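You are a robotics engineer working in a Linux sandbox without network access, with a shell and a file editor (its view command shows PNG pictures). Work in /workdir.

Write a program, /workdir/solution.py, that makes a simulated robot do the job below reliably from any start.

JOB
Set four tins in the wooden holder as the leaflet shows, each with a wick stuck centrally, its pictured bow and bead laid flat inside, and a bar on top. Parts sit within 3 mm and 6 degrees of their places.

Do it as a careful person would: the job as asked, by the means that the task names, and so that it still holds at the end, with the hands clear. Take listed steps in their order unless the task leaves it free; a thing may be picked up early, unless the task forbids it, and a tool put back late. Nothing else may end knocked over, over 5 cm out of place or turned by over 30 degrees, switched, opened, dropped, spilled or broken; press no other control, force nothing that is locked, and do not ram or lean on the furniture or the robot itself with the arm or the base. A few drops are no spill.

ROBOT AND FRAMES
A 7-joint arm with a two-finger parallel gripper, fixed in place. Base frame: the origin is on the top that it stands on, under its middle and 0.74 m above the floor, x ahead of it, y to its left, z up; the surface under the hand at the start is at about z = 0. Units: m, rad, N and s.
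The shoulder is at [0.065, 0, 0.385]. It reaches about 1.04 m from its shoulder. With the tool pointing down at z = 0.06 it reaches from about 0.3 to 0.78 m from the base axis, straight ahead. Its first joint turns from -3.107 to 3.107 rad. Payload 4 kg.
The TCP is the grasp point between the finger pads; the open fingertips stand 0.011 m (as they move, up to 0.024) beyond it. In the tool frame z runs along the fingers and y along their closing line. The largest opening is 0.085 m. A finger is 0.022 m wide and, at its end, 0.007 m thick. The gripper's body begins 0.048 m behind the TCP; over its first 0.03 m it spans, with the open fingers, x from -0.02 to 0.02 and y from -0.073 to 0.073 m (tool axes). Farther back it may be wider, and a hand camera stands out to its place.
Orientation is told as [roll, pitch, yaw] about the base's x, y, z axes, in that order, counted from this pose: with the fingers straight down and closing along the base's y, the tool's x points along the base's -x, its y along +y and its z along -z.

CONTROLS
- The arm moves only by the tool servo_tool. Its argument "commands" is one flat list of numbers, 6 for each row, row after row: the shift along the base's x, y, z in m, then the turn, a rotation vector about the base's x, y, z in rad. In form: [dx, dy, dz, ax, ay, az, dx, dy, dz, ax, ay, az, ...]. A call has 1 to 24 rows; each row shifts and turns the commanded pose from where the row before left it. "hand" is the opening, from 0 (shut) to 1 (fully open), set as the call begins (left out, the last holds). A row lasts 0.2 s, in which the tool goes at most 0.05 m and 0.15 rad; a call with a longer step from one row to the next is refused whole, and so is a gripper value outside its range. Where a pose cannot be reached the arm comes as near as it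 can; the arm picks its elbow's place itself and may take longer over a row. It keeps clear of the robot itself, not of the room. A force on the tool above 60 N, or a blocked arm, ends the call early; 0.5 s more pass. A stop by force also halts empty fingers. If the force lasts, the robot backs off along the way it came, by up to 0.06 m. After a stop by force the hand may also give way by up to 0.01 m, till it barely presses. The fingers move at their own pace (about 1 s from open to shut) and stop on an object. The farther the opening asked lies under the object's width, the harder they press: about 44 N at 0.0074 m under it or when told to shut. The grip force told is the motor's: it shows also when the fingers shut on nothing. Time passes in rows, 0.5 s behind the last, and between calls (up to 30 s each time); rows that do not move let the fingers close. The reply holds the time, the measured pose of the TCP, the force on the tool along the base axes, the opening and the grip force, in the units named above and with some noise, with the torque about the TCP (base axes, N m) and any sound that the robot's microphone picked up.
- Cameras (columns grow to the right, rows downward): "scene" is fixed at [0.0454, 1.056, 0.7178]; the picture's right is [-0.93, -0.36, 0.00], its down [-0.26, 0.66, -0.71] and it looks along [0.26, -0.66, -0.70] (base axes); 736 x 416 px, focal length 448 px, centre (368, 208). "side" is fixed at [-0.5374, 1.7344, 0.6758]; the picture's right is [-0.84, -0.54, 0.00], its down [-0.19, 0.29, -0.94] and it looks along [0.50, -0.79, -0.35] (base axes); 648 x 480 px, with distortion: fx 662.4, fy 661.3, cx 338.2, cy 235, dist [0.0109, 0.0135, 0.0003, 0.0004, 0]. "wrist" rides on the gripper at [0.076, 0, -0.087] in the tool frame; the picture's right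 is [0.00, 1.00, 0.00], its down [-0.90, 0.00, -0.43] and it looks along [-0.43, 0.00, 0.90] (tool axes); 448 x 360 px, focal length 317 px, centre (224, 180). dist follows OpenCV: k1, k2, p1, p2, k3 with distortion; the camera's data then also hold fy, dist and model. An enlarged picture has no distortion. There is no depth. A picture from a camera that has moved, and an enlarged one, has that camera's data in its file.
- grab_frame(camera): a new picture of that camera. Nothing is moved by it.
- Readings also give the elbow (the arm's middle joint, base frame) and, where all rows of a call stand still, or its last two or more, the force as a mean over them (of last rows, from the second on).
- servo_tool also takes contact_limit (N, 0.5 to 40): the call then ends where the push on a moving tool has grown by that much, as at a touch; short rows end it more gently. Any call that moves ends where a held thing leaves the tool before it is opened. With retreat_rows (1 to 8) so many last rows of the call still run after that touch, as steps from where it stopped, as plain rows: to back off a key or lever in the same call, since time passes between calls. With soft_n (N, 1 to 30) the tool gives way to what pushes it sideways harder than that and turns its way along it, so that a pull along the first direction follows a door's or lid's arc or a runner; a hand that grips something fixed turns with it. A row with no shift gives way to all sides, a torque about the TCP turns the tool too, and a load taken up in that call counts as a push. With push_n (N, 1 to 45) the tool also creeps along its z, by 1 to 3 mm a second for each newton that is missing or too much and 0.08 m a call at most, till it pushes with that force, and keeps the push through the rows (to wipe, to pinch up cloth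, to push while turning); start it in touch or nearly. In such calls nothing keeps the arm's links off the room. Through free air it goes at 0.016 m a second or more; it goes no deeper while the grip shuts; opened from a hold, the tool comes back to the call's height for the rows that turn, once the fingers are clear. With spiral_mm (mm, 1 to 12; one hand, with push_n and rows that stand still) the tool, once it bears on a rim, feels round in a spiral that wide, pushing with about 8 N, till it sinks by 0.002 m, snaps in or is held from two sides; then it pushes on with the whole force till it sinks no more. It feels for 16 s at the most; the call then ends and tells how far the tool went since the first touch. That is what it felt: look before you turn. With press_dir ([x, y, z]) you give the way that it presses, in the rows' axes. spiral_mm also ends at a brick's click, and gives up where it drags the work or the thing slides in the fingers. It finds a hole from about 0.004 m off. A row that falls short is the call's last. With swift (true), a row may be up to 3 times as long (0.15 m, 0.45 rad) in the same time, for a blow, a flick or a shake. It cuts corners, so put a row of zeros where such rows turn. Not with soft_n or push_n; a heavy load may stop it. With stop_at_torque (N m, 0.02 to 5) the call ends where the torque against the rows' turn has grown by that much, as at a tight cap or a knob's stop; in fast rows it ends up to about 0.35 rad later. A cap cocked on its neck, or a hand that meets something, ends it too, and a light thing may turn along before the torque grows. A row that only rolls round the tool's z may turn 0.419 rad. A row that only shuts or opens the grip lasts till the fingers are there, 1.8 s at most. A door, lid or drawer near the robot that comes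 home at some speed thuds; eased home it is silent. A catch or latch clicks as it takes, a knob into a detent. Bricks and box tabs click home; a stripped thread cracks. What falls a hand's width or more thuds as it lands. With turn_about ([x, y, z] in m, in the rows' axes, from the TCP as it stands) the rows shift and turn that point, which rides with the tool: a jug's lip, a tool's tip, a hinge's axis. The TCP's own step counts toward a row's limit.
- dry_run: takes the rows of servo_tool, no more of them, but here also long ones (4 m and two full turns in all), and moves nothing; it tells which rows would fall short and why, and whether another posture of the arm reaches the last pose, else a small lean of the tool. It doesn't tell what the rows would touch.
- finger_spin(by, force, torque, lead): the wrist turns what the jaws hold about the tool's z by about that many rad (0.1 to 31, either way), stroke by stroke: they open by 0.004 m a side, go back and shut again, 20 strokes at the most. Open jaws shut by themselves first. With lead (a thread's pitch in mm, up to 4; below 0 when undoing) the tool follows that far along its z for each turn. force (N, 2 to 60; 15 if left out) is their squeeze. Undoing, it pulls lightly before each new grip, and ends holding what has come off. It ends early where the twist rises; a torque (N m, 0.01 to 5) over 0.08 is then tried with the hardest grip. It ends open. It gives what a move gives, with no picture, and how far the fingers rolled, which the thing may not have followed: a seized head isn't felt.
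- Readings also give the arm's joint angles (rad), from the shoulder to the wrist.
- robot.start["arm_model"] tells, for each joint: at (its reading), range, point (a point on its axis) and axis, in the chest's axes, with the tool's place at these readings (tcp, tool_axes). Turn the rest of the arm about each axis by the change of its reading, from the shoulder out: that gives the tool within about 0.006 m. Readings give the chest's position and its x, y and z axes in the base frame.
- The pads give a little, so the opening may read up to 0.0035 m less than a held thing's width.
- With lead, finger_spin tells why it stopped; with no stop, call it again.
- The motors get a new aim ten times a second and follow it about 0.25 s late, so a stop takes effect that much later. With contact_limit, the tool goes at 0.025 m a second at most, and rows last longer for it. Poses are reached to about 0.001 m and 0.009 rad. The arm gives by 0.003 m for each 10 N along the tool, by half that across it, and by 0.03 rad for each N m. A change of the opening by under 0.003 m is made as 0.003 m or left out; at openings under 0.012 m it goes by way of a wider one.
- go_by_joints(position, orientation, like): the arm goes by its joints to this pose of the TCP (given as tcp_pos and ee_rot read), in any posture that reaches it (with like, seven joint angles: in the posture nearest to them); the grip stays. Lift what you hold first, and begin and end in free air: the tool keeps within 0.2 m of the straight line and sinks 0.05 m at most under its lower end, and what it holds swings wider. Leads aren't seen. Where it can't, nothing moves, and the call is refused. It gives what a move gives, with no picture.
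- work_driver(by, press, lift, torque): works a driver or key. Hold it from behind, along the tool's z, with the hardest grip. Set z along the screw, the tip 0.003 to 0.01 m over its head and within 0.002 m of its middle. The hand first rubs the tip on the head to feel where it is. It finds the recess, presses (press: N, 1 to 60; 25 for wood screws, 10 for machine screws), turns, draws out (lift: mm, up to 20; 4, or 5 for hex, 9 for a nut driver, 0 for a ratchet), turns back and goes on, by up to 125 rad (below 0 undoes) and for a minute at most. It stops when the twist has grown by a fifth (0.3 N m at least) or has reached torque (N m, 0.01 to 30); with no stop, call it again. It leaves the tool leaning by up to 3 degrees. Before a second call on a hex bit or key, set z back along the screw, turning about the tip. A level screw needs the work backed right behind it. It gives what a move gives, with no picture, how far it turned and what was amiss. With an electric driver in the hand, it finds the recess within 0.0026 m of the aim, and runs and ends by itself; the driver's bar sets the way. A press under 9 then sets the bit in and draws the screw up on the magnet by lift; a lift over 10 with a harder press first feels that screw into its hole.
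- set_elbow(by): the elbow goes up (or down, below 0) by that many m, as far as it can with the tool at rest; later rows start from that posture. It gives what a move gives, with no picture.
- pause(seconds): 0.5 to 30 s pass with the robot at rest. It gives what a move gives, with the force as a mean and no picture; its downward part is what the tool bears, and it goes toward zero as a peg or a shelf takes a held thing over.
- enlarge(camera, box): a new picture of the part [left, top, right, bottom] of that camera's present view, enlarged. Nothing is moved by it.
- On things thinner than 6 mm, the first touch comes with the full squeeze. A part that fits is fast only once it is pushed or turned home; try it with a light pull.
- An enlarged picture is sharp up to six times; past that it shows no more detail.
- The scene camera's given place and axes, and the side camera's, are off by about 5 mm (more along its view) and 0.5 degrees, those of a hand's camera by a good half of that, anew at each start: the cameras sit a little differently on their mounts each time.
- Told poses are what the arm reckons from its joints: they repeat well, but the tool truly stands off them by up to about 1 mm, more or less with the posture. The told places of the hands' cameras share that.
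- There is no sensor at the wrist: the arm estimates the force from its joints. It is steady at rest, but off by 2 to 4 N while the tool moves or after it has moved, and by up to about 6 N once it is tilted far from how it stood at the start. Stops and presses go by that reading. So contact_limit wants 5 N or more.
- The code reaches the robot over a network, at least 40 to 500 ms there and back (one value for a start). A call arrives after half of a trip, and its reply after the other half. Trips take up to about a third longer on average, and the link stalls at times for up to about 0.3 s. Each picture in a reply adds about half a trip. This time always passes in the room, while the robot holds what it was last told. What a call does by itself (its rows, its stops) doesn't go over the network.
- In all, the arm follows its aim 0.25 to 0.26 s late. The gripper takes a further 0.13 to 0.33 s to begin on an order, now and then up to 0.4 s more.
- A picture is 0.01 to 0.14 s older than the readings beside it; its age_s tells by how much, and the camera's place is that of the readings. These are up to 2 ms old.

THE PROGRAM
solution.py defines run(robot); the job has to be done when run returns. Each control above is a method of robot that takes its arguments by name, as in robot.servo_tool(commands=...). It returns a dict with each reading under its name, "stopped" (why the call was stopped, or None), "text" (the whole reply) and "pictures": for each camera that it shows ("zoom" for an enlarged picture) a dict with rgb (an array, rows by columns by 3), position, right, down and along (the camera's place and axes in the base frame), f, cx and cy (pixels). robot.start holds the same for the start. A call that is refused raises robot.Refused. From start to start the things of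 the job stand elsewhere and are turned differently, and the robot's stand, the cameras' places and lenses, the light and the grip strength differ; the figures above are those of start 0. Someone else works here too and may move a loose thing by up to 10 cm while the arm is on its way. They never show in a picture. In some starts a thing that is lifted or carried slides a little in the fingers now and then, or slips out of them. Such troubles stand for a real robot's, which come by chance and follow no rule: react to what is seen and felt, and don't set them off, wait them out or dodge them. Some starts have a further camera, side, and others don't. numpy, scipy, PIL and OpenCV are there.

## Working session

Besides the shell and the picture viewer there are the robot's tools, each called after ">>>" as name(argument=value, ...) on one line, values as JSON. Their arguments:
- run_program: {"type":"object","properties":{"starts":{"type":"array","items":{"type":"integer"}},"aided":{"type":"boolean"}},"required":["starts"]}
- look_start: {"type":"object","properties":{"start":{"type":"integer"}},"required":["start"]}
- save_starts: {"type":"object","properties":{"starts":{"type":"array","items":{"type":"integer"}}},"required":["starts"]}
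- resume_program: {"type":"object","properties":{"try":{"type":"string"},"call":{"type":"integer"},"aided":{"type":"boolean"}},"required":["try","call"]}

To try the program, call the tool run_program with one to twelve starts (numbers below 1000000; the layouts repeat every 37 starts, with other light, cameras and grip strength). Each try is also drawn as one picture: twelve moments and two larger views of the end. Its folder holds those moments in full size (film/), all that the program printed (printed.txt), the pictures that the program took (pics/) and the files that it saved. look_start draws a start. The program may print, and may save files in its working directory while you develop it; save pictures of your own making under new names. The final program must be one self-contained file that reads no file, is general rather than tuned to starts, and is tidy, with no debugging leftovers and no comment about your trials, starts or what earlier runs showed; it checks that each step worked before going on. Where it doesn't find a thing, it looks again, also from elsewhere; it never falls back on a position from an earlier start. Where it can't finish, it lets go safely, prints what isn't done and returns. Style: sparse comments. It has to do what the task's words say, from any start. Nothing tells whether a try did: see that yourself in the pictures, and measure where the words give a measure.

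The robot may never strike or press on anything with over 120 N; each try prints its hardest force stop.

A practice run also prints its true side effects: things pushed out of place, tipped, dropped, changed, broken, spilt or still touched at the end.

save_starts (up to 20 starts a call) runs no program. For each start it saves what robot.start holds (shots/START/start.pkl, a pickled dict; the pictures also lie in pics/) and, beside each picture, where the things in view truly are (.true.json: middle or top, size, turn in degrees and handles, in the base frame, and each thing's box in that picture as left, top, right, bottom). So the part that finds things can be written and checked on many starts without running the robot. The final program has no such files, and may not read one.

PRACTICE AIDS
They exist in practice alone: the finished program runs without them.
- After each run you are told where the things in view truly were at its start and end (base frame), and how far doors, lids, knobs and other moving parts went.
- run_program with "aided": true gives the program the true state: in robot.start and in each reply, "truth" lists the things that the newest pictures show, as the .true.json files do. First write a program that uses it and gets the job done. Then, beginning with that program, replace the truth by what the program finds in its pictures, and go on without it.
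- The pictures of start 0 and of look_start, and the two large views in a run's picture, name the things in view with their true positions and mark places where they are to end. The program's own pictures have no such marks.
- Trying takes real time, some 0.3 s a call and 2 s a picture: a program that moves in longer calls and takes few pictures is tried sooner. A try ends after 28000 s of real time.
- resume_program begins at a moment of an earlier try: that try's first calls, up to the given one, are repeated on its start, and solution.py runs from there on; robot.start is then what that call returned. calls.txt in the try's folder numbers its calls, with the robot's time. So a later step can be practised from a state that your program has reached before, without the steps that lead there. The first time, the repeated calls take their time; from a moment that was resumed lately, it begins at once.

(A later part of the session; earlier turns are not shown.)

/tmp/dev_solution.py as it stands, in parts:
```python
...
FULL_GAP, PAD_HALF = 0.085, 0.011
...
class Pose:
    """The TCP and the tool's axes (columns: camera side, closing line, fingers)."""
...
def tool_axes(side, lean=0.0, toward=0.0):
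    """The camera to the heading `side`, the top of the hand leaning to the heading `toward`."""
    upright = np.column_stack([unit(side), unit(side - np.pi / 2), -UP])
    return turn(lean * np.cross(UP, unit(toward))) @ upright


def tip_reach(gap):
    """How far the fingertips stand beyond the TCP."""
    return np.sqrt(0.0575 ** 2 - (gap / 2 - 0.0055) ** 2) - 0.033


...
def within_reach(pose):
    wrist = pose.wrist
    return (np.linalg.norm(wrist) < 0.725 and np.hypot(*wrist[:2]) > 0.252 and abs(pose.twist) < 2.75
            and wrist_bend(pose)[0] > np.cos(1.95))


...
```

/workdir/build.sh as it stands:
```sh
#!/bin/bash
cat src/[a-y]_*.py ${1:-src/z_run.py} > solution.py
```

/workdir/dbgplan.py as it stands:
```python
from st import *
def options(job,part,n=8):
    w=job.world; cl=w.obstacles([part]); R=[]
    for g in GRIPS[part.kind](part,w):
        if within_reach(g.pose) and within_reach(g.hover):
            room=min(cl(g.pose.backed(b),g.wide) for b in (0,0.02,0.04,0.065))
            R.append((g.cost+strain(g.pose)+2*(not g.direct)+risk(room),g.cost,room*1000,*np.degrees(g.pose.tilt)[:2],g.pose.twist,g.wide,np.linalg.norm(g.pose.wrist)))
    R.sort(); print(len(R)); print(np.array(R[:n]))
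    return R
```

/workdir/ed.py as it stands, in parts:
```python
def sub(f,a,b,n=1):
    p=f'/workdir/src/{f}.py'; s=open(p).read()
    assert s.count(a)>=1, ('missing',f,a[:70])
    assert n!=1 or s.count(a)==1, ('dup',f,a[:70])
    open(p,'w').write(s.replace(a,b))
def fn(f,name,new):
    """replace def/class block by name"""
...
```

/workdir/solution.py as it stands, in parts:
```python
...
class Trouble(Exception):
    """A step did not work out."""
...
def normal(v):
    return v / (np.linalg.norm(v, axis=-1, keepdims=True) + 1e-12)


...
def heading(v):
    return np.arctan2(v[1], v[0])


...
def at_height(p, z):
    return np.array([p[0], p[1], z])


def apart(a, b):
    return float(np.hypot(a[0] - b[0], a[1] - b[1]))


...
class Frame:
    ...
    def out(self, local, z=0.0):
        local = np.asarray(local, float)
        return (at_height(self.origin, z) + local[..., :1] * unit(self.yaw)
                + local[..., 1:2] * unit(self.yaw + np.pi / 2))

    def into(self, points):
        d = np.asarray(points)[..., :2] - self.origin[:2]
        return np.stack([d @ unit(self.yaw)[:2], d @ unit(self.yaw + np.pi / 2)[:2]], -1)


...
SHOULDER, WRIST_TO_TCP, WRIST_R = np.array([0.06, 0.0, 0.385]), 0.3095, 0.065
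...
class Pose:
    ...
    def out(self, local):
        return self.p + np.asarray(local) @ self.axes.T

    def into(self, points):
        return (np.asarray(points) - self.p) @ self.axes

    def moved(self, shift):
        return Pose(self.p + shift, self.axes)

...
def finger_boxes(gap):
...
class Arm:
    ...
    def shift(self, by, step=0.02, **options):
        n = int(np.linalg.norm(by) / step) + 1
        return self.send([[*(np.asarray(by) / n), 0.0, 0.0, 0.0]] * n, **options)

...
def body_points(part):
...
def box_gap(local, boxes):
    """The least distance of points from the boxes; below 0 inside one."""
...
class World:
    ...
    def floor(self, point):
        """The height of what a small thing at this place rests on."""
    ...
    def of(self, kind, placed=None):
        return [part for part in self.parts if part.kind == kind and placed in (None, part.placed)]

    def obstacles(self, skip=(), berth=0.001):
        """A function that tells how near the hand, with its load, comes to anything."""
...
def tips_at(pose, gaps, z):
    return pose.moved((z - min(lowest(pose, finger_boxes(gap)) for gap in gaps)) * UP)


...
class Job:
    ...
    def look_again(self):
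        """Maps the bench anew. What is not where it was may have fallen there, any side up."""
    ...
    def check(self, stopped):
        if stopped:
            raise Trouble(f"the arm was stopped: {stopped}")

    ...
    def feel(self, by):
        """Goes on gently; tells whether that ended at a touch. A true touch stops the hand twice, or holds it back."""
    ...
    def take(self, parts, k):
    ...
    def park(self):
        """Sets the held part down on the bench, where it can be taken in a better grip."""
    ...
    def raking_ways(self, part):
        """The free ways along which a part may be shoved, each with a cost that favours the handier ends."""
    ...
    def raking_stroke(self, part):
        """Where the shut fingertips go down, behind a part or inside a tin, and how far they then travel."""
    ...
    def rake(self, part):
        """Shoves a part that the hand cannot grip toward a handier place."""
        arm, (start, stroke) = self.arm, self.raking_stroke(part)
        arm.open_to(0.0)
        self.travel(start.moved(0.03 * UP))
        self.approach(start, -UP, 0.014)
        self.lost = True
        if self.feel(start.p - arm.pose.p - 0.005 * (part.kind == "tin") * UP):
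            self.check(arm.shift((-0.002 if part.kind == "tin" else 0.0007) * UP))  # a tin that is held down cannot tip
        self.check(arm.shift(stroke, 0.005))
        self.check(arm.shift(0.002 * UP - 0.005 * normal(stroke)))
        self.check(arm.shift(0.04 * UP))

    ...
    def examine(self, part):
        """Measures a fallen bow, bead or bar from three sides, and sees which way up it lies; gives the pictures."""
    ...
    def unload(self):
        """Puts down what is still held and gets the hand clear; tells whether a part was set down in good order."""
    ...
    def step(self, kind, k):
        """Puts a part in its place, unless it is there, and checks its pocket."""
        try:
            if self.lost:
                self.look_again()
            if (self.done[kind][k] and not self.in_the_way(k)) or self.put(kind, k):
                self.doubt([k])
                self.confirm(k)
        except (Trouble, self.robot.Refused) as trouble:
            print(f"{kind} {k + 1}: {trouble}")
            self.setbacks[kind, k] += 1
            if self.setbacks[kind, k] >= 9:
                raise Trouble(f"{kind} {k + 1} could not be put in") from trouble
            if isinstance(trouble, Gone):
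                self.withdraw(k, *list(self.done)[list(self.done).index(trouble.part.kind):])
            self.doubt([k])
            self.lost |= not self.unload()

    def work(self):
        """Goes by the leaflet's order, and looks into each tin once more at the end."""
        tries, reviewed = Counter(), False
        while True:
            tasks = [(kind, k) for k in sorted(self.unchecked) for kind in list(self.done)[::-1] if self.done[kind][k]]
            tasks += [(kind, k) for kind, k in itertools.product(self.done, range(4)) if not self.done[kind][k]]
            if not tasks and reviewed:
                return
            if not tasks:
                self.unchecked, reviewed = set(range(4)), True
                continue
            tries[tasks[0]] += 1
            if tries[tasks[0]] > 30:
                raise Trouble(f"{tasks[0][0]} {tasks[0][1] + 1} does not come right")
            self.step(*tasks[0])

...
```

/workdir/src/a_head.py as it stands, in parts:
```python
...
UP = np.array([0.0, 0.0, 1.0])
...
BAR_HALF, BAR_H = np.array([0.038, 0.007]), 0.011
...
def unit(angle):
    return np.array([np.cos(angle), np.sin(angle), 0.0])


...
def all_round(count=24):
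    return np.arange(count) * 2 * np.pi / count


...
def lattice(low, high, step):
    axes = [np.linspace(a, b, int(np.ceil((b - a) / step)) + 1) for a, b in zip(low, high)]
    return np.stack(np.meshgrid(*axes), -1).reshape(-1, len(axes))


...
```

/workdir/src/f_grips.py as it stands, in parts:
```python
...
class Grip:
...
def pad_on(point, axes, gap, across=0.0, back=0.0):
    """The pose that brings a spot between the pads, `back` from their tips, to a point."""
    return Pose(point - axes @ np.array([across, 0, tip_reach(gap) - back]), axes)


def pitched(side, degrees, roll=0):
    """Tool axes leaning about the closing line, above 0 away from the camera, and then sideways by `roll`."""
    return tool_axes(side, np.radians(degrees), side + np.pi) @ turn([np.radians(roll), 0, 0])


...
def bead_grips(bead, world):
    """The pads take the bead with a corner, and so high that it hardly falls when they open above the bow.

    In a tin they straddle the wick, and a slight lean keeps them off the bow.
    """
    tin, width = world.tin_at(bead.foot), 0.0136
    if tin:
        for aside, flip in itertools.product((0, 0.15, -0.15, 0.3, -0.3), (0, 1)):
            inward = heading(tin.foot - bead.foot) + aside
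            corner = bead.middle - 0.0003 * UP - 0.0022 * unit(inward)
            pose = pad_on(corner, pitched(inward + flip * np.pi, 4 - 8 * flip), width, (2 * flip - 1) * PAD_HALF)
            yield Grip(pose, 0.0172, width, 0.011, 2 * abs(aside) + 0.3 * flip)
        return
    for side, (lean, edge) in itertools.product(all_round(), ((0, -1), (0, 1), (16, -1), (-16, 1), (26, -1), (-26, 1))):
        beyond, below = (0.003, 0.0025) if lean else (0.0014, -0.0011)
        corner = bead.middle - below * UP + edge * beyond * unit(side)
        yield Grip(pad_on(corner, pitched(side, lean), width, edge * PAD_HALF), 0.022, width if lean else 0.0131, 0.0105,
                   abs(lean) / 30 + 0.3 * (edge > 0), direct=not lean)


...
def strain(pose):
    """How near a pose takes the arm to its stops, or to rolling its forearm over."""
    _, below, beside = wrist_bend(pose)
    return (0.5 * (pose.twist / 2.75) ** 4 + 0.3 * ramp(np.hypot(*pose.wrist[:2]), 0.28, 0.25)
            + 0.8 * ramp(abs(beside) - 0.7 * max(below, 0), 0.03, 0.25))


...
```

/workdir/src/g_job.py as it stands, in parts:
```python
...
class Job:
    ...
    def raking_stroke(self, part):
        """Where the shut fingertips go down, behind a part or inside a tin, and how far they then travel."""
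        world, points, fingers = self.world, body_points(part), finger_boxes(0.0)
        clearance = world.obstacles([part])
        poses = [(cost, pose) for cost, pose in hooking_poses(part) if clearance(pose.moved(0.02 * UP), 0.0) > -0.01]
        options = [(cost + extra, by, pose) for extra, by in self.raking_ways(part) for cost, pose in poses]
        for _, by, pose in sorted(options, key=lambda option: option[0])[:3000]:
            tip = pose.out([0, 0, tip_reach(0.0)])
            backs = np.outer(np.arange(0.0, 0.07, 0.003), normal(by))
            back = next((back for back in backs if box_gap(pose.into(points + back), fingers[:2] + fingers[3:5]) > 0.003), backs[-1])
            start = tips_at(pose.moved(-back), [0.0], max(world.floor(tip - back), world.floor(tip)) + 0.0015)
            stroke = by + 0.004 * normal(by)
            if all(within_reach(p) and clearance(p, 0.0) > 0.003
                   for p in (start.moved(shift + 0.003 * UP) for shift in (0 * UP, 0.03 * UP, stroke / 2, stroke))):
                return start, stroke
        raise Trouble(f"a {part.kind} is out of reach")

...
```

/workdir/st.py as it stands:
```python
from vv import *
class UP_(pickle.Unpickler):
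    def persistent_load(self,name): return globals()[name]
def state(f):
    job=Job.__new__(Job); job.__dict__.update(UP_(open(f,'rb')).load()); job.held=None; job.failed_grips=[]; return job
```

```bash
cd /workdir && awk '/PLAN 0 wick/{f=1} /PLAN 1 wick/{f=0} f' runs/109_start31/log.txt | grep -vE "STOP|look #.* tin|closein" | sed 's/ s[01]\.[0-9]*//g; s/ 0\.0 m/ m/g; s/  */ /g' | cut -c1-150 | head -90
```

```text
335s PLAN 0 wick [ 105.96 -172.43 0. ] yaw 45.0 ax [0.01 0.01 1. ] sc 0.95 cost 0.0 direct True rights False lean [ 0. -0. 0.] twist 0.02 w 0.018
341s look #16 wick [ 106.39 -171.98 0.01] yaw 45.0 ax [0.01 0.01 1. ] sc 0.85 d [0.43 0.44] 0.0 
348s feel [ 0.51 -0.5 -25.5 ] False z 56.8 F [-1. -1.1 -0.7]
355s took gap 0.0023 27.0 q [-0.3 0.9 -0.4 1.7 0.5 0.7 -0.4]
360s look #18 wick [-48.36 42.58 42.82] yaw 90.3 ax [0. 0.01 1. ] sc 0.95 d [ 0.46 -0.51] 0.0 
376s feel [-0. -0. -9.] True z 65.4 F [ 1.3 -0.6 -0.5]
376s look #20 wick [-48.99 43.38 8. ] yaw 90.2 ax [0. 0.01 1. ] sc 0.85 d [-0.1 -0.75] 0.0 
382s feel [-0. -0. -9.] True z 65.5 F [-0.1 -0.9 0.5]
382s look #22 wick [-48.58 43.34 8. ] yaw 90.3 ax [0. 0.01 1. ] sc 0.85 d [-0.02 -0.79] 0.0 
389s feel [-0. -0. -9.] True z 65.4 F [-0.1 -1. 1.2]
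389s look #24 wick [-47.7 43.28 8. ] yaw 90.3 ax [0. 0.01 1. ] sc 0.82 d [ 0.28 -0.91] 0.0 
405s feel [-0. -0. -9.] True z 65.2 F [ 1. -1.5 0.3]
405s look #26 wick [-46.91 44.21 8. ] yaw 90.2 ax [0. 0.01 1. ] sc 0.85 d [ 0.29 -1.05] 0.0 
412s lifts False
412s look #29 wick [-47.18 43.85 17.42] yaw 90.2 ax [0. 0.01 1. ] sc 0.96 d [ 0.23 -1.06] 0.0 
420s feel [-0. -0. -9.] True z 65.1 F [ 0.1 -2.7 0.1]
420s look #31 wick [-46.78 44.11 8. ] yaw 90.3 ax [-0. 0.01 1. ] sc 0.90 d [-0.05 -1.82] 0.0 
440s feel [-0. -0. -9.] True z 65.0 F [ 0.6 -2.1 0.4]
440s look #33 wick [-46.71 43.83 8. ] yaw 90.3 ax [-0. 0.01 1. ] sc 0.83 d [ 0.16 -1.95] 0.0 
449s INSPECT #35 0 | tin [0.99 0.17] m0.33 | wick [-0.7 1.31] m0.68
449s W secure 0 
449s W press_home 0 
456s feel [-0. -0. -9.] False z 80.5 F [ 1. -1. -1.]
480s lifts False 0.004
489s INSPECT #40 0 | tin [-0.63 0.37] m0.25 | wick [-2.66 1.53] m1.02
489s W secure 0 
489s W press_home 0 
498s feel [-0. -0. -9.] True z 85.8 F [ 1.2 -1.2 -1.4]
518s lifts True 0.004
526s INSPECT #45 0 | tin [-0.7 0.25] m0.25 | wick [-2.75 1.69] m1.08
526s W withdraw 0 ('wick',)
526s PLAN 0 wick [-48.75 44.69 8. ] yaw 45.0 ax [0. 0. 1.] sc 1.00 cost 0.0 direct True rights False lean [ 0. -0. 0.] twist 0.08 w 0.018
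532s look #46 wick [-48.86 44.74 7.99] yaw 45.0 ax [-0. 0. 1.] sc 0.91 d [-0.11 0.05] 0.0 
537s feel [ -0.54 0.05 -25.8 ] False z 63.3 F [-0.2 -1.3 0. ]
547s took gap 0.0023 26.9 q [ 0.3 1. -0.2 1.3 0.2 0.9 -0.1]
549s look #48 wick [-47.37 44.48 42.7 ] yaw 59.6 ax [-0. 0. 1.] sc 0.96 d [0.89 0.28] 0.0 
555s feel [-0. -0. -9.] True z 64.5 F [ 0.4 -1.7 0. ]
555s look #50 wick [-48.58 44.1 8. ] yaw 60.2 ax [-0. 0. 1.] sc 0.84 d [1.07 0.29] 0.0 
562s lifts False
562s look #53 wick [-49.29 43.16 16.8 ] yaw 60.2 ax [-0. 0. 1.] sc 0.98 d [ 0.96 -0.08] 0.0 
578s feel [-0. -0. -9.] True z 64.6 F [ 1.2 -1.2 -0.6]
578s look #55 wick [-48.16 43.47 8. ] yaw 60.2 ax [-0. 0. 1.] sc 0.84 d [1.14 0.16] 0.0 
587s INSPECT #57 0 | tin [-0.37 0.5 ] m0.21 | wick [-2.06 -0.15] m0.69
587s W secure 0 
587s W press_home 0 
594s feel [-0. -0. -9.] False z 81.0 F [ 0.8 -0.6 -2. ]
618s lifts False 0.004
626s INSPECT #62 0 | tin [-0.49 -0.04] m0.16 | wick [-2.02 -0.75] m0.72
626s W secure 0 
626s W press_home 0 
635s feel [-0. -0. -9.] True z 86.1 F [ 1.8 -1.6 -0.3]
653s lifts False 0.004
662s INSPECT #67 0 | tin [0.09 0.71] m0.24 | wick [-1.55 -0.06] m0.60
662s W secure 0 
662s W press_home 0 
671s feel [-0. -0. -9.] True z 86.2 F [ 0.6 -0.7 -1.2]
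699s lifts False 0.004
708s INSPECT #72 0 | tin [-0.5 -0.23] m0.18 | wick [-1.72 -0.71] m0.62
708s W secure 0 
708s W press_home 0 
718s feel [-0. -0. -9.] True z 86.2 F [ 0.3 -1.2 0.8]
736s lifts False 0.004
740s W withdraw 0 ('wick', 'bow', 'bead')
745s INSPECT #77 0 | tin [-0.13 -0.41] m0.14
745s PLAN 0 wick [-47.91 42.34 8. ] yaw 45.0 ax [0. 0. 1.] sc 1.00 cost 0.0 direct True rights False lean [ 0. -0. 0.] twist 0.08 w 0.018
752s look #78 wick [-47.21 42.07 8. ] yaw 45.0 ax [-0. 0.01 1. ] sc 0.87 d [ 0.7 -0.28] 0.0 
756s feel [ 0.14 -0.21 -25.6 ] False z 64.6 F [ 1.7 -1.2 -0.6]
764s took gap 0.0023 27.3 q [ 0.3 1. -0.2 1.3 0.2 0.9 -0.1]
766s look #80 wick [-47.55 43.93 42.91] yaw 60.0 ax [-0. 0. 1.] sc 0.96 d [0.81 0.93] 0.0 
772s feel [-0. -0. -9.] True z 64.5 F [ 1. -1.1 -0.5]
772s look #82 wick [-48.05 43.04 8. ] yaw 60.0 ax [-0. -0. 1.] sc 0.82 d [0.66 0.53] 0.0 
779s feel [-0. -0. -9.] True z 64.5 F [ 0.9 -0.2 -2.1]
779s look #84 wick [-47.72 43.64 8. ] yaw 60.0 ax [-0. -0. 1.] sc 0.85 d [0.85 0.14] 0.0 
786s lifts False
786s look #87 wick [-48.17 43.16 16.61] yaw 60.0 ax [-0. 0. 1.] sc 0.97 d [ 0.54 -0.14] 0.0 
792s feel [-0. -0. -9.] True z 64.4 F [-0.3 -0.4 -0.5]
792s look #89 wick [-47.68 45.04 8. ] yaw 60.0 ax [-0. -0. 1.] sc 0.84 d [0.96 0.11] 0.0 
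804s feel [-0. -0. -9.] True z 64.4 F [ 0.7 -1. -0.3]
804s look #91 wick [-47.87 44.12 8. ] yaw 60.0 ax [-0. -0. 1.] sc 0.84 d [ 0.63 -0.38] 0.0 
812s INSPECT #93 0 | tin [-0.22 0.36] m0.14 | wick [-1.69 0.46] m0.58
812s W secure 0 
812s W press_home 0 
822s feel [-0. -0. -9.] True z 85.9 F [ 2. -1.8 0.4]
843s lifts True 0.004
851s INSPECT #98 0 | tin [0.07 0.29] m0.10 | wick [-1.34 0.79] m0.52
```

```bash
cd /workdir && python - <<'E'
from ed import *
sub('f_grips','''        beyond, below = (0.003, 0.0025) if lean else (0.0014, -0.0011)
        corner = bead.middle - below * UP + edge * beyond * unit(side)
        yield Grip(pad_on(corner, pitched(side, lean), width, edge * PAD_HALF), 0.022, width if lean else 0.0131, 0.0105,
                   abs(lean) / 30 + 0.3 * (edge > 0), direct=not lean)''','''        direct = bead.flat and not lean
        beyond, below = (0.0014, -0.0011) if direct else (0.003, 0.0025)
        corner = bead.middle - below * UP + edge * beyond * unit(side)
        yield Grip(pad_on(corner, pitched(side, lean), width, edge * PAD_HALF), 0.022, 0.0131 if direct else width, 0.0105,
                   abs(lean) / 30 + 0.3 * (edge > 0), direct=direct)''')
sub('f_grips','''    """The pads take the bead with a corner, and so high that it hardly falls when they open above the bow.

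    In a tin they straddle the wick, and a slight lean keeps them off the bow.''','''    """The pads take the bead with a corner; an upright one so high that it hardly falls when they open above the bow.

    In a tin they straddle the wick, and a slight lean keeps them off the bow.''')
fn('f_grips','hooking_poses','''def raking_poses(part, on_top):
    """Poses with the lowest end of the shut fingers at the foot of a part, or on the top of a bar, each with a cost."""
    tips = lattice((-PAD_HALF, -0.0075, tip_reach(0.0)), (PAD_HALF, 0.0075, tip_reach(0.0)), 0.004)
    leans = itertools.product((18, 34, 42, 50), all_round(48)) if on_top else itertools.product((18, 34, 50), all_round(16))
    reach = 0.034 if on_top else 0.025
    for side, (lean, toward) in itertools.product(all_round(12), [(0, 0), *leans]):
        axes = tool_axes(side, np.radians(lean), toward)
        ends = tips @ axes.T
        end = ends[ends[:, 2] < ends[:, 2].min() + (0.001 if on_top else 0.004)].mean(0)
        for along in {"bar": (0.0, reach, -reach), "wick": (0.012 * part.lying,)}.get(part.kind, (0.0,)):
            pose = Pose(part.foot + along * unit(part.yaw) + on_top * BAR_H * UP - end, axes)
            if within_reach(pose):
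                yield strain(pose) + lean / 50 + 40 * abs(along), pose
''')
E
grep -n "def raking_stroke" -A32 src/g_job.py | head -5; cat ed.py; ls exp
```

```text
960:    def raking_stroke(self, part):
961-        """Where the shut fingertips go down, behind a part or inside a tin, and how far they then travel."""
962-        world, points, fingers = self.world, body_points(part), finger_boxes(0.0)
963-        clearance = world.obstacles([part])
964-        poses = [(cost, pose) for cost, pose in hooking_poses(part) if clearance(pose.moved(0.02 * UP), 0.0) > -0.01]
def sub(f,a,b,n=1):
    p=f'/workdir/src/{f}.py'; s=open(p).read()
    assert s.count(a)>=1, ('missing',f,a[:70])
    assert n!=1 or s.count(a)==1, ('dup',f,a[:70])
    open(p,'w').write(s.replace(a,b))
def fn(f,name,new):
    """replace def/class block by name"""
    import re
    p=f'/workdir/src/{f}.py'; L=open(p).read().split('\n')
    idx=[i for i,l in enumerate(L) if re.match(r'\s*(def|class) '+name+r'\b',l)]
    assert len(idx)==1,(name,idx)
    i=idx[0]; ind=len(L[i])-len(L[i].lstrip()); j=i+1
    while j<len(L) and (not L[j].strip() or len(L[j])-len(L[j].lstrip())>ind): j+=1
    while not L[j-1].strip(): j-=1
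    if not new.strip():
        while j<len(L) and not L[j].strip(): j+=1
        L[i:j]=[]
    else: L[i:j]=new.strip('\n').split('\n')
    open(p,'w').write('\n'.join(L))
b1.py
b2.py
bead.py
bead2.py
bead3.py
bead4.py
bias.py
bond.py
cont.py
d1.py
dev.py
drag.py
fine.py
flip.py
gl.py
leaf.py
lobes.py
lobes2.py
push.py
r1.py
r2.py
roll.py
spy.py
stick.py
survey.py
swing.py
swing2.py
swing3.py
swing4.py
swing5.py
tell.py
touch.py
turn.py
v.py
w2.py
w3.py
w4.py
w5.py
watch.py
wicks7.py
wk.py
x1.py
x2.py
x3.py
x4.py
```

```bash
cd /workdir && python - <<'E'
from ed import *
fn('g_job','raking_stroke','''    def raking_stroke(self, part):
        """Where the shut fingertips go down, how far they then travel, and whether they press on the part meanwhile.

        They go behind a part or inside a tin; on the top of a bar where there is no room behind it.
        """
        world, points, fingers = self.world, body_points(part), finger_boxes(0.0)
        clearance, ways = world.obstacles([part]), list(self.raking_ways(part))
        for on_top in (False, True) if part.kind == "bar" and not part.leaning else (False,):
            poses = [(cost, pose) for cost, pose in raking_poses(part, on_top)
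                     if clearance(pose.moved(0.02 * UP), 0.0) > (0.0 if on_top else -0.01)]
            options = [(cost + extra, by, pose) for extra, by in ways for cost, pose in poses]
            for _, by, pose in sorted(options, key=lambda option: option[0])[:3000]:
                start, stroke = pose.moved(0.0015 * UP), by + 0.004 * normal(by)
                if not on_top:
                    tip, backs = pose.out([0, 0, tip_reach(0.0)]), np.outer(np.arange(0.0, 0.07, 0.003), normal(by))
                    back = next((back for back in backs if box_gap(pose.into(points + back), fingers[:2] + fingers[3:5]) > 0.003), backs[-1])
                    start = tips_at(pose.moved(-back), [0.0], max(world.floor(tip - back), world.floor(tip)) + 0.0015)
                if all(within_reach(p) and clearance(p, 0.0) > (0.001 if on_top else 0.003)
                       for p in (start.moved(shift + 0.003 * UP) for shift in (0 * UP, 0.03 * UP, stroke / 2, stroke))):
                    return start, stroke, on_top or part.kind == "tin"
        raise Trouble(f"a {part.kind} is out of reach")
''')
sub('g_job','arm, (start, stroke) = self.arm, self.raking_stroke(part)','arm, (start, stroke, pressing) = self.arm, self.raking_stroke(part)')
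sub('g_job','''        if self.feel(start.p - arm.pose.p - 0.005 * (part.kind == "tin") * UP):
            self.check(arm.shift((-0.002 if part.kind == "tin" else 0.0007) * UP))  # a tin that is held down cannot tip
''','''        if self.feel(start.p - arm.pose.p - 0.005 * pressing * UP):
            self.check(arm.shift((-0.002 if pressing else 0.0007) * UP))  # a tin that is held down cannot tip
''')
sub('g_job','if self.setbacks[kind, k] >= 9:','if self.setbacks[kind, k] >= 12:')
sub('g_job','if tries[tasks[0]] > 30:','if tries[tasks[0]] > 40:')
E
./build.sh && python - <<'E'
from dbgplan import *
import time
job=state('runs/109_start30/state_bar3_1624.pkl'); w=job.world
bar=w.of('bar',placed=False)[0]
for i in range(5):
    t=time.time()
    R=options(job,bar,2)
    if R and R[0][0]<14: print('grippable'); break
    s,st,pr=job.raking_stroke(bar); print(round(time.time()-t,1),'s',s.p,np.degrees(s.tilt),s.twist,strain(s),np.linalg.norm(s.wrist),st,pr,w.obstacles([bar])(s,0.0))
    tip=s.out([0,0,tip_reach(0)]); a=np.clip((tip-bar.foot)@unit(bar.yaw),-0.038,0.038); end=bar.foot+a*unit(bar.yaw)
    for q in range(20):
        end=end+st/20; d=normal(at_height(end-bar.foot,0))*np.sign(a) if abs(a)>0.01 else unit(bar.yaw)
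        bar.yaw=heading(d); bar.foot=at_height(end-a*d,0)
    print('bar now',w.holder.into(bar.foot),np.degrees(bar.yaw))
E
cat > exp/far.py <<'E'


def far_work(self):
    for _ in range(8):
        bar = max(self.world.of("bar"), key=lambda p: apart(p.foot, SHOULDER))
        try:
            if not bar.flat:
                self.examine(bar)
            try:
                self.take([bar], None)
                self.park()
                return
            except NoGrip:
                self.rake(bar)
        except Trouble as t:
            print("trouble", t)
            self.unload()
        self.look_again()
Job.work = far_work
E
./build.sh exp/dev.py && cat exp/far.py >> solution.py
```

```text
5
[[ 36.2    1.77 -26.93  17.7  -33.63  -0.6    0.09   0.72]
 [ 36.3    1.87 -26.93  17.7  -33.63  -0.6    0.09   0.72]]
3.7 s [0.54 0.74 0.04] [ 19.13 -46.19   0.  ] -0.668925741575757 0.8017504546515727 0.7184765201583048 [-0.06  0.    0.  ] True 0.0014373408179160748
bar now [0.23 0.29] 168.59504180420467
6
[[ 55.64   1.77 -46.37  37.25  -7.51   0.45   0.09   0.7 ]
 [ 55.74   1.87 -46.37  37.25  -7.51   0.44   0.09   0.71]]
4.4 s [0.51 0.75 0.04] [ 16.07 -38.8    0.  ] 0.3648970894872816 0.3201890199176158 0.723300949400638 [-0.04 -0.05  0.  ] True 0.003083351945534974
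bar now [0.19 0.25] 168.59504180420467
59
[[  6.9    4.15   3.66   6.47 -31.44  -1.4    0.03   0.71]
 [  6.95   4.15   3.66   6.47 -31.44   1.74   0.03   0.71]]
grippable
```

>>> run_program(starts=[67,104], aided=true)

```text
start 67: the program ran to its end; ended at 829 s after 922 calls; force stops 0; side effects: none; picture: runs/110_start67/film.png
truly, at the start (base frame, m): unwicked tin middle [0.29, 0.646, 0.013], turned -84.0 degrees; tabbed wick middle [0.349, 0.126, 0.027], turned 157.0 degrees; puffy black bow middle [0.316, 0.312, 0.008], turned -81.0 degrees; large yellow bead middle [0.273, 0.267, 0.011], turned -91.0 degrees; wick bar middle [0.204, 0.622, 0.006], turned 6.0 degrees; unwicked tin middle [0.142, 0.46, 0.013], turned -32.0 degrees; tabbed wick middle [0.147, 0.283, 0.027], turned -39.0 degrees; puffy red bow middle [0.232, 0.313, 0.008], turned -106.0 degrees; large green bead middle [0.357, 0.266, 0.011], turned -91.0 degrees; wick bar middle [0.397, 0.432, 0.006], turned -72.0 degrees; unwicked tin middle [0.074, 0.663, 0.013], turned -51.0 degrees; tabbed wick middle [0.278, 0.132, 0.027], turned -80.0 degrees; puffy blue bow middle [0.358, 0.312, 0.008], turned -91.0 degrees; large pink bead middle [0.231, 0.267, 0.011], turned -91.0 degrees; wick bar middle [0.318, 0.731, 0.006], turned 124.0 degrees; unwicked tin middle [0.375, 0.636, 0.013], turned -7.0 degrees
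truly, at the end (base frame, m): unwicked tin middle [0.29, 0.646, 0.013], turned -84.0 degrees; tabbed wick middle [0.349, 0.126, 0.027], turned 157.0 degrees; puffy black bow middle [0.316, 0.312, 0.008], turned -81.0 degrees; large yellow bead middle [0.273, 0.267, 0.011], turned -91.0 degrees; wick bar middle [0.204, 0.622, 0.006], turned 6.0 degrees; unwicked tin middle [0.142, 0.46, 0.013], turned -32.0 degrees; tabbed wick middle [0.147, 0.283, 0.027], turned -39.0 degrees; puffy red bow middle [0.232, 0.313, 0.008], turned -106.0 degrees; large green bead middle [0.357, 0.266, 0.011], turned -91.0 degrees; wick bar middle [0.397, 0.432, 0.006], turned -72.0 degrees; unwicked tin middle [0.074, 0.663, 0.013], turned -51.0 degrees; tabbed wick middle [0.278, 0.132, 0.027], turned -80.0 degrees; puffy blue bow middle [0.358, 0.312, 0.008], turned -91.0 degrees; large pink bead middle [0.231, 0.267, 0.011], turned -91.0 degrees; wick bar middle [0.318, 0.731, 0.006], turned 124.0 degrees; unwicked tin middle [0.375, 0.636, 0.013], turned -7.0 degrees
trouble there is no place to look from
trouble there is no place to look from
trouble there is no place to look from
trouble there is no place to look from
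trouble there is no place to look from
trouble there is no place to look from
trouble there is no place to look from
Not done: tin 1, tin 2, tin 3, tin 4, wick 1, wick 2, wick 3, wick 4, bow 1, bow 2, bow 3, bow 4, bead 1, bead 2, bead 3, bead 4, bar 1, bar 2, bar 3, bar 4
real 516

start 104: the program ran to its end; ended at 837 s after 920 calls; force stops 0; side effects: none; picture: runs/110_start104/film.png
truly, at the start (base frame, m): unwicked tin middle [0.29, 0.646, 0.013], turned -84.0 degrees; tabbed wick middle [0.349, 0.126, 0.027], turned 157.0 degrees; puffy black bow middle [0.316, 0.312, 0.008], turned -81.0 degrees; large yellow bead middle [0.273, 0.267, 0.011], turned -91.0 degrees; wick bar middle [0.204, 0.622, 0.006], turned 6.0 degrees; unwicked tin middle [0.142, 0.46, 0.013], turned -32.0 degrees; tabbed wick middle [0.147, 0.283, 0.027], turned -39.0 degrees; puffy red bow middle [0.232, 0.313, 0.008], turned -106.0 degrees; large green bead middle [0.357, 0.266, 0.011], turned -91.0 degrees; wick bar middle [0.397, 0.432, 0.006], turned -72.0 degrees; unwicked tin middle [0.074, 0.663, 0.013], turned -51.0 degrees; tabbed wick middle [0.278, 0.132, 0.027], turned -80.0 degrees; puffy blue bow middle [0.358, 0.312, 0.008], turned -91.0 degrees; large pink bead middle [0.231, 0.267, 0.011], turned -91.0 degrees; wick bar middle [0.318, 0.731, 0.006], turned 124.0 degrees; unwicked tin middle [0.375, 0.636, 0.013], turned -7.0 degrees
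truly, at the end (base frame, m): unwicked tin middle [0.29, 0.646, 0.013], turned -84.0 degrees; tabbed wick middle [0.349, 0.126, 0.027], turned 157.0 degrees; puffy black bow middle [0.316, 0.312, 0.008], turned -81.0 degrees; large yellow bead middle [0.273, 0.267, 0.011], turned -91.0 degrees; wick bar middle [0.204, 0.622, 0.006], turned 6.0 degrees; unwicked tin middle [0.142, 0.46, 0.013], turned -32.0 degrees; tabbed wick middle [0.147, 0.283, 0.027], turned -39.0 degrees; puffy red bow middle [0.232, 0.313, 0.008], turned -106.0 degrees; large green bead middle [0.357, 0.266, 0.011], turned -91.0 degrees; wick bar middle [0.397, 0.432, 0.006], turned -72.0 degrees; unwicked tin middle [0.074, 0.663, 0.013], turned -51.0 degrees; tabbed wick middle [0.278, 0.132, 0.027], turned -80.0 degrees; puffy blue bow middle [0.358, 0.312, 0.008], turned -91.0 degrees; large pink bead middle [0.231, 0.267, 0.011], turned -91.0 degrees; wick bar middle [0.318, 0.731, 0.006], turned 124.0 degrees; unwicked tin middle [0.375, 0.636, 0.013], turned -7.0 degrees
trouble there is no place to look from
trouble there is no place to look from
trouble there is no place to look from
trouble there is no place to look from
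trouble there is no place to look from
trouble there is no place to look from
trouble there is no place to look from
Not done: tin 1, tin 2, tin 3, tin 4, wick 1, wick 2, wick 3, wick 4, bow 1, bow 2, bow 3, bow 4, bead 1, bead 2, bead 3, bead 4, bar 1, bar 2, bar 3, bar 4
real 527
```

```bash
cd /workdir; for s in 67 104; do grep -vE "^    (tin|wick|bow|bead)|mount" runs/110_start$s/log.txt | cut -c1-170; done
```

```text
102s STOCK 77 
    bar [278.16 270.33   0.  ] yaw 118.2 sc 0.86 
    bar [-81.27 171.94   0.  ] yaw 6.1 sc 0.85 
    bar [110.9  -18.64   0.  ] yaw 108.8 sc 0.73 
    bar [ 33.05 280.45   0.  ] yaw 124.0 sc 0.73 
127s   STOP stopped in row 4: the force on the tool changed by as much as was asked; the commanded pose now lies on the row's line, as far along as the tool got gap 0.0
128s   STOP stopped in row 2: the force on the tool changed by as much as was asked; the commanded pose now lies on the row's line, as far along as the tool got gap 0.0
128s   feel [ -0.  -0. -11.] True z 29.5 F [-1.2 -2.3  1.6]
135s   STOP stopped in row 4: the force on the tool changed by as much as was asked; the commanded pose now lies on the row's line, as far along as the tool got gap 0.0
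136s   STOP stopped in row 2: the force on the tool changed by as much as was asked; the commanded pose now lies on the row's line, as far along as the tool got gap 0.0
136s   feel [ -0.  -0. -11.] True z 29.3 F [-1.1 -1.8  1.7]
142s   STOP stopped in row 4: the force on the tool changed by as much as was asked; the commanded pose now lies on the row's line, as far along as the tool got gap 0.0
144s   STOP stopped in row 2: the force on the tool changed by as much as was asked; the commanded pose now lies on the row's line, as far along as the tool got gap 0.0
144s   feel [ -0.  -0. -11.] True z 29.5 F [-0.3 -0.2  2. ]
152s   STOP stopped in row 4: the force on the tool changed by as much as was asked; the commanded pose now lies on the row's line, as far along as the tool got gap 0.0
153s   STOP stopped in row 2: the force on the tool changed by as much as was asked; the commanded pose now lies on the row's line, as far along as the tool got gap 0.0
153s   feel [ -0.  -0. -11.] True z 29.5 F [-0.3 -0.6  0.8]
154s   W rake bar [278.13 270.35   0.  ] yaw 118.2 sc 0.86 
171s   feel [ -0.    -0.44 -18.76] True z 36.0 F [ 1.2 -0.7  1.8]
238s STOCK 152 
    bar [-81.46 171.92   0.  ] yaw 6.1 sc 0.83 
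    bar [110.56 -18.3    0.  ] yaw 109.3 sc 0.76 
    bar [ 32.56 280.25   0.  ] yaw 124.6 sc 0.74 
    bar [274.99 271.71   0.  ] yaw 117.9 sc 0.72 
!! trouble there is no place to look from
302s   UNFLIP [1.208, 0.239, 0.401, 2.107, 0.461, 0.55, -1.199]
330s STOCK 204 
    bar [ 32.6  280.48   0.  ] yaw 124.0 sc 0.77 
    bar [-81.04 171.82   0.  ] yaw 6.2 sc 0.76 
    bar [274.49 271.15   0.  ] yaw 118.5 sc 0.73 
    bar [110.85 -16.91   0.  ] yaw 108.5 sc 0.71 
!! trouble there is no place to look from
409s STOCK 253 
    bar [-80.72 171.62   0.  ] yaw 5.3 sc 0.82 
    bar [274.2  270.98   0.  ] yaw 119.0 sc 0.81 
    bar [ 33.02 280.35   0.  ] yaw 124.8 sc 0.76 
    bar [110.85 -18.8    0.  ] yaw 108.8 sc 0.73 
!! trouble there is no place to look from
485s STOCK 310 
    bar [-81.61 171.95   0.  ] yaw 6.1 sc 0.84 
    bar [274.05 271.56   0.  ] yaw 117.9 sc 0.75 
    bar [ 32.56 280.58   0.  ] yaw 124.4 sc 0.75 
    bar [110.75 -18.36   0.  ] yaw 108.8 sc 0.72 
!! trouble there is no place to look from
571s STOCK 362 
    bar [-81.   172.04   0.  ] yaw 6.1 sc 0.81 
    bar [274.38 271.28   0.  ] yaw 117.9 sc 0.78 
    bar [ 32.98 280.71   0.  ] yaw 124.8 sc 0.76 
    bar [110.57 -18.46   0.  ] yaw 108.8 sc 0.74 
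!! trouble there is no place to look from
657s STOCK 410 
    bar [-80.79 171.86   0.  ] yaw 6.2 sc 0.79 
    bar [274.48 271.08   0.  ] yaw 117.8 sc 0.79 
    bar [110.61 -18.22   0.  ] yaw 108.8 sc 0.78 
    bar [ 32.68 280.08   0.  ] yaw 124.0 sc 0.76 
!! trouble there is no place to look from
692s   UNFLIP [1.077, 0.152, 0.005, 2.203, 0.227, 1.192, -2.768]
735s STOCK 462 
    bar [-81.5  171.92   0.  ] yaw 6.0 sc 0.82 
    bar [ 32.57 280.48   0.  ] yaw 124.0 sc 0.79 
    bar [274.19 271.54   0.  ] yaw 117.6 sc 0.75 
    bar [110.78 -18.08   0.  ] yaw 109.0 sc 0.74 
!! trouble there is no place to look from
772s   UNFLIP [0.873, 0.141, -0.124, 2.225, -0.19, 1.194, 2.777]
812s STOCK 513 
    bar [-80.89 171.57   0.  ] yaw 5.6 sc 0.82 
    bar [273.9  271.49   0.  ] yaw 117.5 sc 0.76 
    bar [110.93 -18.43   0.  ] yaw 109.6 sc 0.76 
    bar [ 32.74 280.14   0.  ] yaw 124.0 sc 0.76 
!! Not done: tin 1, tin 2, tin 3, tin 4, wick 1, wick 2, wick 3, wick 4, bow 1, bow 2, bow 3, bow 4, bead 1, bead 2, bead 3, bead 4, bar 1, bar 2, bar 3, bar 4
!! real 516
103s STOCK 75 
    bar [278.27 270.94   0.  ] yaw 118.1 sc 0.93 
    bar [111.41 -18.22   0.  ] yaw 109.2 sc 0.91 
    bar [ 32.44 281.12   0.  ] yaw 124.0 sc 0.91 
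    bar [-81.56 172.2    0.  ] yaw 6.1 sc 0.91 
126s   STOP stopped in row 4: the force on the tool changed by as much as was asked; the commanded pose now lies on the row's line, as far along as the tool got gap 0.0
127s   STOP stopped in row 2: the force on the tool changed by as much as was asked; the commanded pose now lies on the row's line, as far along as the tool got gap 0.0
127s   feel [ -0.  -0. -11.] True z 29.7 F [-0.6 -1.1  1.2]
133s   STOP stopped in row 4: the force on the tool changed by as much as was asked; the commanded pose now lies on the row's line, as far along as the tool got gap 0.0
134s   STOP stopped in row 2: the force on the tool changed by as much as was asked; the commanded pose now lies on the row's line, as far along as the tool got gap 0.0
134s   feel [ -0.  -0. -11.] True z 29.7 F [-2.6  0.5 -0.6]
141s   STOP stopped in row 4: the force on the tool changed by as much as was asked; the commanded pose now lies on the row's line, as far along as the tool got gap 0.0
142s   STOP stopped in row 2: the force on the tool changed by as much as was asked; the commanded pose now lies on the row's line, as far along as the tool got gap 0.0
142s   feel [ -0.  -0. -11.] True z 29.7 F [-1.  -1.5  0.6]
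148s   STOP stopped in row 4: the force on the tool changed by as much as was asked; the commanded pose now lies on the row's line, as far along as the tool got gap 0.0
150s   STOP stopped in row 2: the force on the tool changed by as much as was asked; the commanded pose now lies on the row's line, as far along as the tool got gap 0.0
150s   feel [ -0.  -0. -11.] True z 29.8 F [-2.8 -1.9  1.2]
151s   W rake bar [278.27 270.95   0.  ] yaw 118.1 sc 0.93 
166s   STOP stopped in row 7: the force on the tool changed by as much as was asked; the commanded pose now lies on the row's line, as far along as the tool got gap 0.0
167s   feel [ -0.15   0.12 -18.56] True z 36.4 F [0.1 0.1 2.2]
234s STOCK 153 
    bar [-81.49 172.56   0.  ] yaw 5.8 sc 0.95 
    bar [271.16 270.91   0.  ] yaw 109.2 sc 0.94 
    bar [ 33.16 280.99   0.  ] yaw 124.3 sc 0.93 
    bar [111.11 -18.42   0.  ] yaw 108.7 sc 0.84 
!! trouble there is no place to look from
326s STOCK 208 
    bar [-81.66 172.35   0.  ] yaw 6.5 sc 0.93 
    bar [ 32.85 281.09   0.  ] yaw 123.8 sc 0.85 
    bar [110.22 -18.04   0.  ] yaw 108.5 sc 0.85 
    bar [270.79 270.49   0.  ] yaw 109.1 sc 0.81 
!! trouble there is no place to look from
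367s   UNFLIP [0.92, 0.127, -0.066, 2.229, -0.199, 1.192, 2.786]
406s STOCK 260 
    bar [ 33.05 280.53   0.  ] yaw 123.7 sc 0.91 
    bar [-80.85 172.53   0.  ] yaw 6.0 sc 0.89 
    bar [271.26 271.25   0.  ] yaw 109.2 sc 0.82 
    bar [111.88 -18.44   0.  ] yaw 108.6 sc 0.79 
!! trouble there is no place to look from
440s   UNFLIP [1.279, 0.251, 0.456, 2.089, 0.431, 0.895, -1.902]
486s STOCK 319 
    bar [-81.75 172.71   0.  ] yaw 6.2 sc 0.95 
    bar [ 32.64 280.91   0.  ] yaw 124.4 sc 0.94 
    bar [110.66 -17.99   0.  ] yaw 108.8 sc 0.90 
    bar [270.61 271.22   0.  ] yaw 108.8 sc 0.88 
!! trouble there is no place to look from
574s STOCK 372 
    bar [-81.3  172.24   0.  ] yaw 6.2 sc 0.96 
    bar [110.9  -17.96   0.  ] yaw 108.6 sc 0.87 
    bar [ 33.02 281.1    0.  ] yaw 124.4 sc 0.85 
    bar [270.85 271.06   0.  ] yaw 109.1 sc 0.81 
!! trouble there is no place to look from
662s STOCK 423 
    bar [-80.91 172.69   0.  ] yaw 6.2 sc 0.94 
    bar [111.03 -18.13   0.  ] yaw 108.7 sc 0.86 
    bar [271.13 271.28   0.  ] yaw 109.1 sc 0.84 
    bar [ 33.46 281.28   0.  ] yaw 123.8 sc 0.82 
!! trouble there is no place to look from
693s   UNFLIP [1.297, 0.257, 0.473, 2.087, 0.431, 0.899, -1.906]
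740s STOCK 474 
    bar [-81.9 172.2   0. ] yaw 5.9 sc 0.94 
    bar [ 32.67 280.86   0.  ] yaw 124.0 sc 0.89 
    bar [110.6  -17.85   0.  ] yaw 108.6 sc 0.87 
    bar [270.82 271.16   0.  ] yaw 109.0 sc 0.84 
!! trouble there is no place to look from
780s   UNFLIP [0.911, 0.131, -0.089, 2.229, -0.194, 1.189, 2.78]
819s STOCK 524 
    bar [ 32.98 280.74   0.  ] yaw 124.0 sc 0.91 
    bar [-80.9  172.27   0.  ] yaw 6.2 sc 0.89 
    bar [110.9  -18.31   0.  ] yaw 109.3 sc 0.89 
    bar [270.79 271.06   0.  ] yaw 109.3 sc 0.84 
!! Not done: tin 1, tin 2, tin 3, tin 4, wick 1, wick 2, wick 3, wick 4, bow 1, bow 2, bow 3, bow 4, bead 1, bead 2, bead 3, bead 4, bar 1, bar 2, bar 3, bar 4
!! real 527
```

```bash
cd /workdir && for s in 67 104; do awk '{t=$2+0} t>=152 && t<=182' runs/110_start$s/trace.txt | cut -c1-190 | head -22; echo; done; grep -n "class Arm" -B1 -A3 src/b_hand.py | head -3
```

```text
134 152s servo 4 [  0.   0. -11.   0.   0.   0.] -> [239.7 405.8  29.7] [   3.   -3. 3140.] q [ 1.08  0.94 -0.11  1.86  0.24  0.36 -1.37] F [-0. -1.  1.] 0.0 stopped in row 4: the force on t
135 153s servo 2 [ 0.   0.  -3.4  0.   0.   0. ] -> [239.7 405.9  29.8] [   3.   -3. 3140.] q [ 1.08  0.94 -0.11  1.86  0.24  0.36 -1.37] F [-0. -1.  1.] 0.0 stopped in row 2: the force on t
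136 154s servo 2 [ 0.  0. 30.  0.  0.  0.] -> [239.3 406.5  59.5] [   3.   -2. 3140.] q [ 1.07  0.87 -0.12  1.86  0.23  0.42 -1.36] F [-2. -0.  0.] 0.0 
137 159s servo 1 [0. 0. 0. 0. 0. 0.] -> [239.1 406.2  59.6] [   3.   -3. 3140.] q [ 1.07  0.87 -0.12  1.86  0.23  0.42 -1.36] F [-2. -1.  1.] 0.0 
138 165s servo 24 [ 301.5  339.3    7.8  210.8 -729.   480.2] -> [540.8 746.2  67.4] [    2.   731. -2616.] q [ 1.15  1.49  0.08  0.47  0.57  0.65 -1.01] F [-0. -1.  3.] 0.0 
139 166s servo 3 [ -0.2  -0.7 -16.    2.3  -1.   -0.7] -> [540.5 744.6  51.7] [    0.   742. -2618.] q [ 1.15  1.51  0.1   0.48  0.58  0.61 -1.04] F [ 1. -2.  3.] 0.0 
140 167s servo 1 [ 0.   0.4 -0.1  0.   0.   0. ] -> [540.5 744.3  51.3] [    0.   740. -2618.] q [ 1.15  1.51  0.1   0.48  0.58  0.61 -1.04] F [ 1. -2.  3.] 0.0 
141 168s servo 1 [0.  0.6 0.1 0.  0.  0. ] -> [540.3 746.3  51.6] [    0.   742. -2618.] q [ 1.15  1.52  0.1   0.47  0.58  0.62 -1.04] F [-0. -2.  2.] 0.0 
142 168s servo 1 [ 0.1 -0.4 -0.1  0.   0.   0. ] -> [540.6 745.9  51.2] [    0.   740. -2618.] q [ 1.15  1.52  0.1   0.47  0.58  0.62 -1.04] F [-1. -2.  2.] 0.0 
143 170s servo 7 [ -0.   -0.4 -18.8   0.    0.    0. ] -> [540.6 745.5  35.3] [   -2.   743. -2620.] q [ 1.15  1.55  0.11  0.45  0.58  0.61 -1.05] F [ 1. -2.  4.] 0.0 
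144 171s servo 1 [0.  0.1 2.9 0.  0.  0. ] -> [541.  744.6  35.6] [    0.   740. -2618.] q [ 1.15  1.55  0.11  0.45  0.58  0.61 -1.05] F [ 1. -1.  2.] 0.0 
145 172s servo 1 [ 0.  0. -2.  0.  0.  0.] -> [541.3 744.8  35.5] [    0.   741. -2618.] q [ 1.15  1.55  0.11  0.45  0.58  0.61 -1.05] F [ 0. -2.  4.] 0.0 
146 175s servo 13 [-64.   2.   0.   0.   0.   0.] -> [477.4 747.3  34.1] [    0.   741. -2618.] q [ 1.27  1.47  0.21  0.67  0.61  0.54 -1.24] F [ 2. -2.  3.] 0.0 
147 176s servo 1 [ 5.  -0.2  2.   0.   0.   0. ] -> [481.7 747.4  36.3] [    0.   741. -2618.] q [ 1.26  1.47  0.2   0.66  0.6   0.54 -1.23] F [ 0. -1.  3.] 0.0 
148 177s servo 3 [ 0.  0. 40.  0.  0.  0.] -> [481.8 747.   75.2] [    0.   740. -2618.] q [ 1.25  1.39  0.14  0.7   0.65  0.57 -1.22] F [-0. -0.  1.] 0.0 
149 179s servo 1 [0. 0. 0. 0. 0. 0.] -> [481.7 747.2  75.5] [    0.   740. -2618.] q [ 1.25  1.39  0.14  0.7   0.65  0.57 -1.22] F [-0. -0.  1.] 0.085 
150 181s servo 8 [  0.    0.  234.1   0.    0.    0. ] -> [482.2 746.8 309.2] [    0.   740. -2618.] q [ 1.21  1.1   0.02  0.6   0.55  0.92 -0.91] F [ 0. -1.  1.] 0.085 

135 156s servo 1 [0. 0. 0. 0. 0. 0.] -> [239.3 408.3  59.6] [   3.    0. 3140.] q [ 1.05  0.88 -0.15  1.86  0.28  0.43 -1.41] F [-1. -2. -1.] 0.0 
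136 161s servo 24 [ 301.2  339.8    7.9  209.9 -726.1  480.6] -> [540.9 748.2  68.5] [   -3.   735. -2616.] q [ 1.14  1.49  0.04  0.46  0.62  0.65 -1.02] F [-3. -3. -0.] 0.0 
137 162s servo 3 [ -0.4  -0.1 -17.   -2.9   0.6  -4. ] -> [540.5 748.   50.4] [    0.   732. -2614.] q [ 1.14  1.53  0.04  0.43  0.62  0.65 -1.02] F [-2. -2. -0.] 0.0 
138 163s servo 1 [-0.   0.1  0.6  0.   0.   0. ] -> [540.6 748.   51.1] [   -1.   732. -2616.] q [ 1.14  1.53  0.04  0.43  0.62  0.65 -1.02] F [-2. -2. -0.] 0.0 
139 166s servo 7 [ -0.1   0.1 -18.6   0.    0.    0. ] -> [540.5 749.3  36.3] [   -1.   732. -2616.] q [ 1.14  1.57  0.04  0.38  0.61  0.66 -1.02] F [-1. -2.  2.] 0.0 stopped in row 7: the f
140 166s servo 2 [-0.   0.  -3.8  0.   0.   0. ] -> [541.2 748.5  36. ] [   -2.   737. -2616.] q [ 1.14  1.57  0.05  0.39  0.61  0.65 -1.03] F [-2. -0.  4.] 0.0 
141 167s servo 1 [ 0.  -0.   3.5  0.   0.   0. ] -> [540.8 748.2  36.1] [   -2.   735. -2617.] q [ 1.14  1.57  0.05  0.4   0.61  0.65 -1.02] F [0. 0. 2.] 0.0 
142 168s servo 1 [ 0.  0. -2.  0.  0.  0.] -> [540.8 748.3  36. ] [    0.   733. -2616.] q [ 1.14  1.57  0.05  0.39  0.61  0.65 -1.02] F [-1. -1.  4.] 0.0 
143 171s servo 13 [-64.    2.1   0.    0.    0.    0. ] -> [476.8 750.7  34. ] [    4.   729. -2615.] q [ 1.25  1.48  0.14  0.63  0.64  0.58 -1.22] F [-0. -2. -1.] 0.0 
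144 172s servo 1 [ 5.  -0.2  2.   0.   0.   0. ] -> [481.5 749.7  35.6] [    2.   728. -2616.] q [ 1.25  1.48  0.14  0.62  0.64  0.58 -1.21] F [-1. -1.  0.] 0.0 
145 173s servo 3 [ 0.  0. 40.  0.  0.  0.] -> [482.2 750.1  75.3] [    2.   728. -2616.] q [ 1.24  1.4   0.12  0.66  0.63  0.6  -1.18] F [-1. -2. -2.] 0.0 
146 176s servo 1 [0. 0. 0. 0. 0. 0.] -> [482.1 750.5  76. ] [    2.   729. -2616.] q [ 1.24  1.4   0.12  0.66  0.63  0.6  -1.18] F [-1. -2. -2.] 0.0853 
147 178s servo 8 [  0.    0.  233.7   0.    0.    0. ] -> [482.  749.5 309.6] [    2.   726. -2616.] q [ 1.21  1.12  0.01  0.54  0.53  0.95 -0.88] F [-1. -2. -2.] 0.0853 
148 182s servo 18 [  45.4 -571.1  -10.  -139.3  244.    -0.9] -> [527.2 179.9 299.4] [    5.   450. -2613.] q [-0.1   0.37 -0.53  1.96  0.28  0.43 -0.07] F [-1. -2. -2.] 0.0853 

136-
137:class Arm:
138-    def __init__(self, robot):
```

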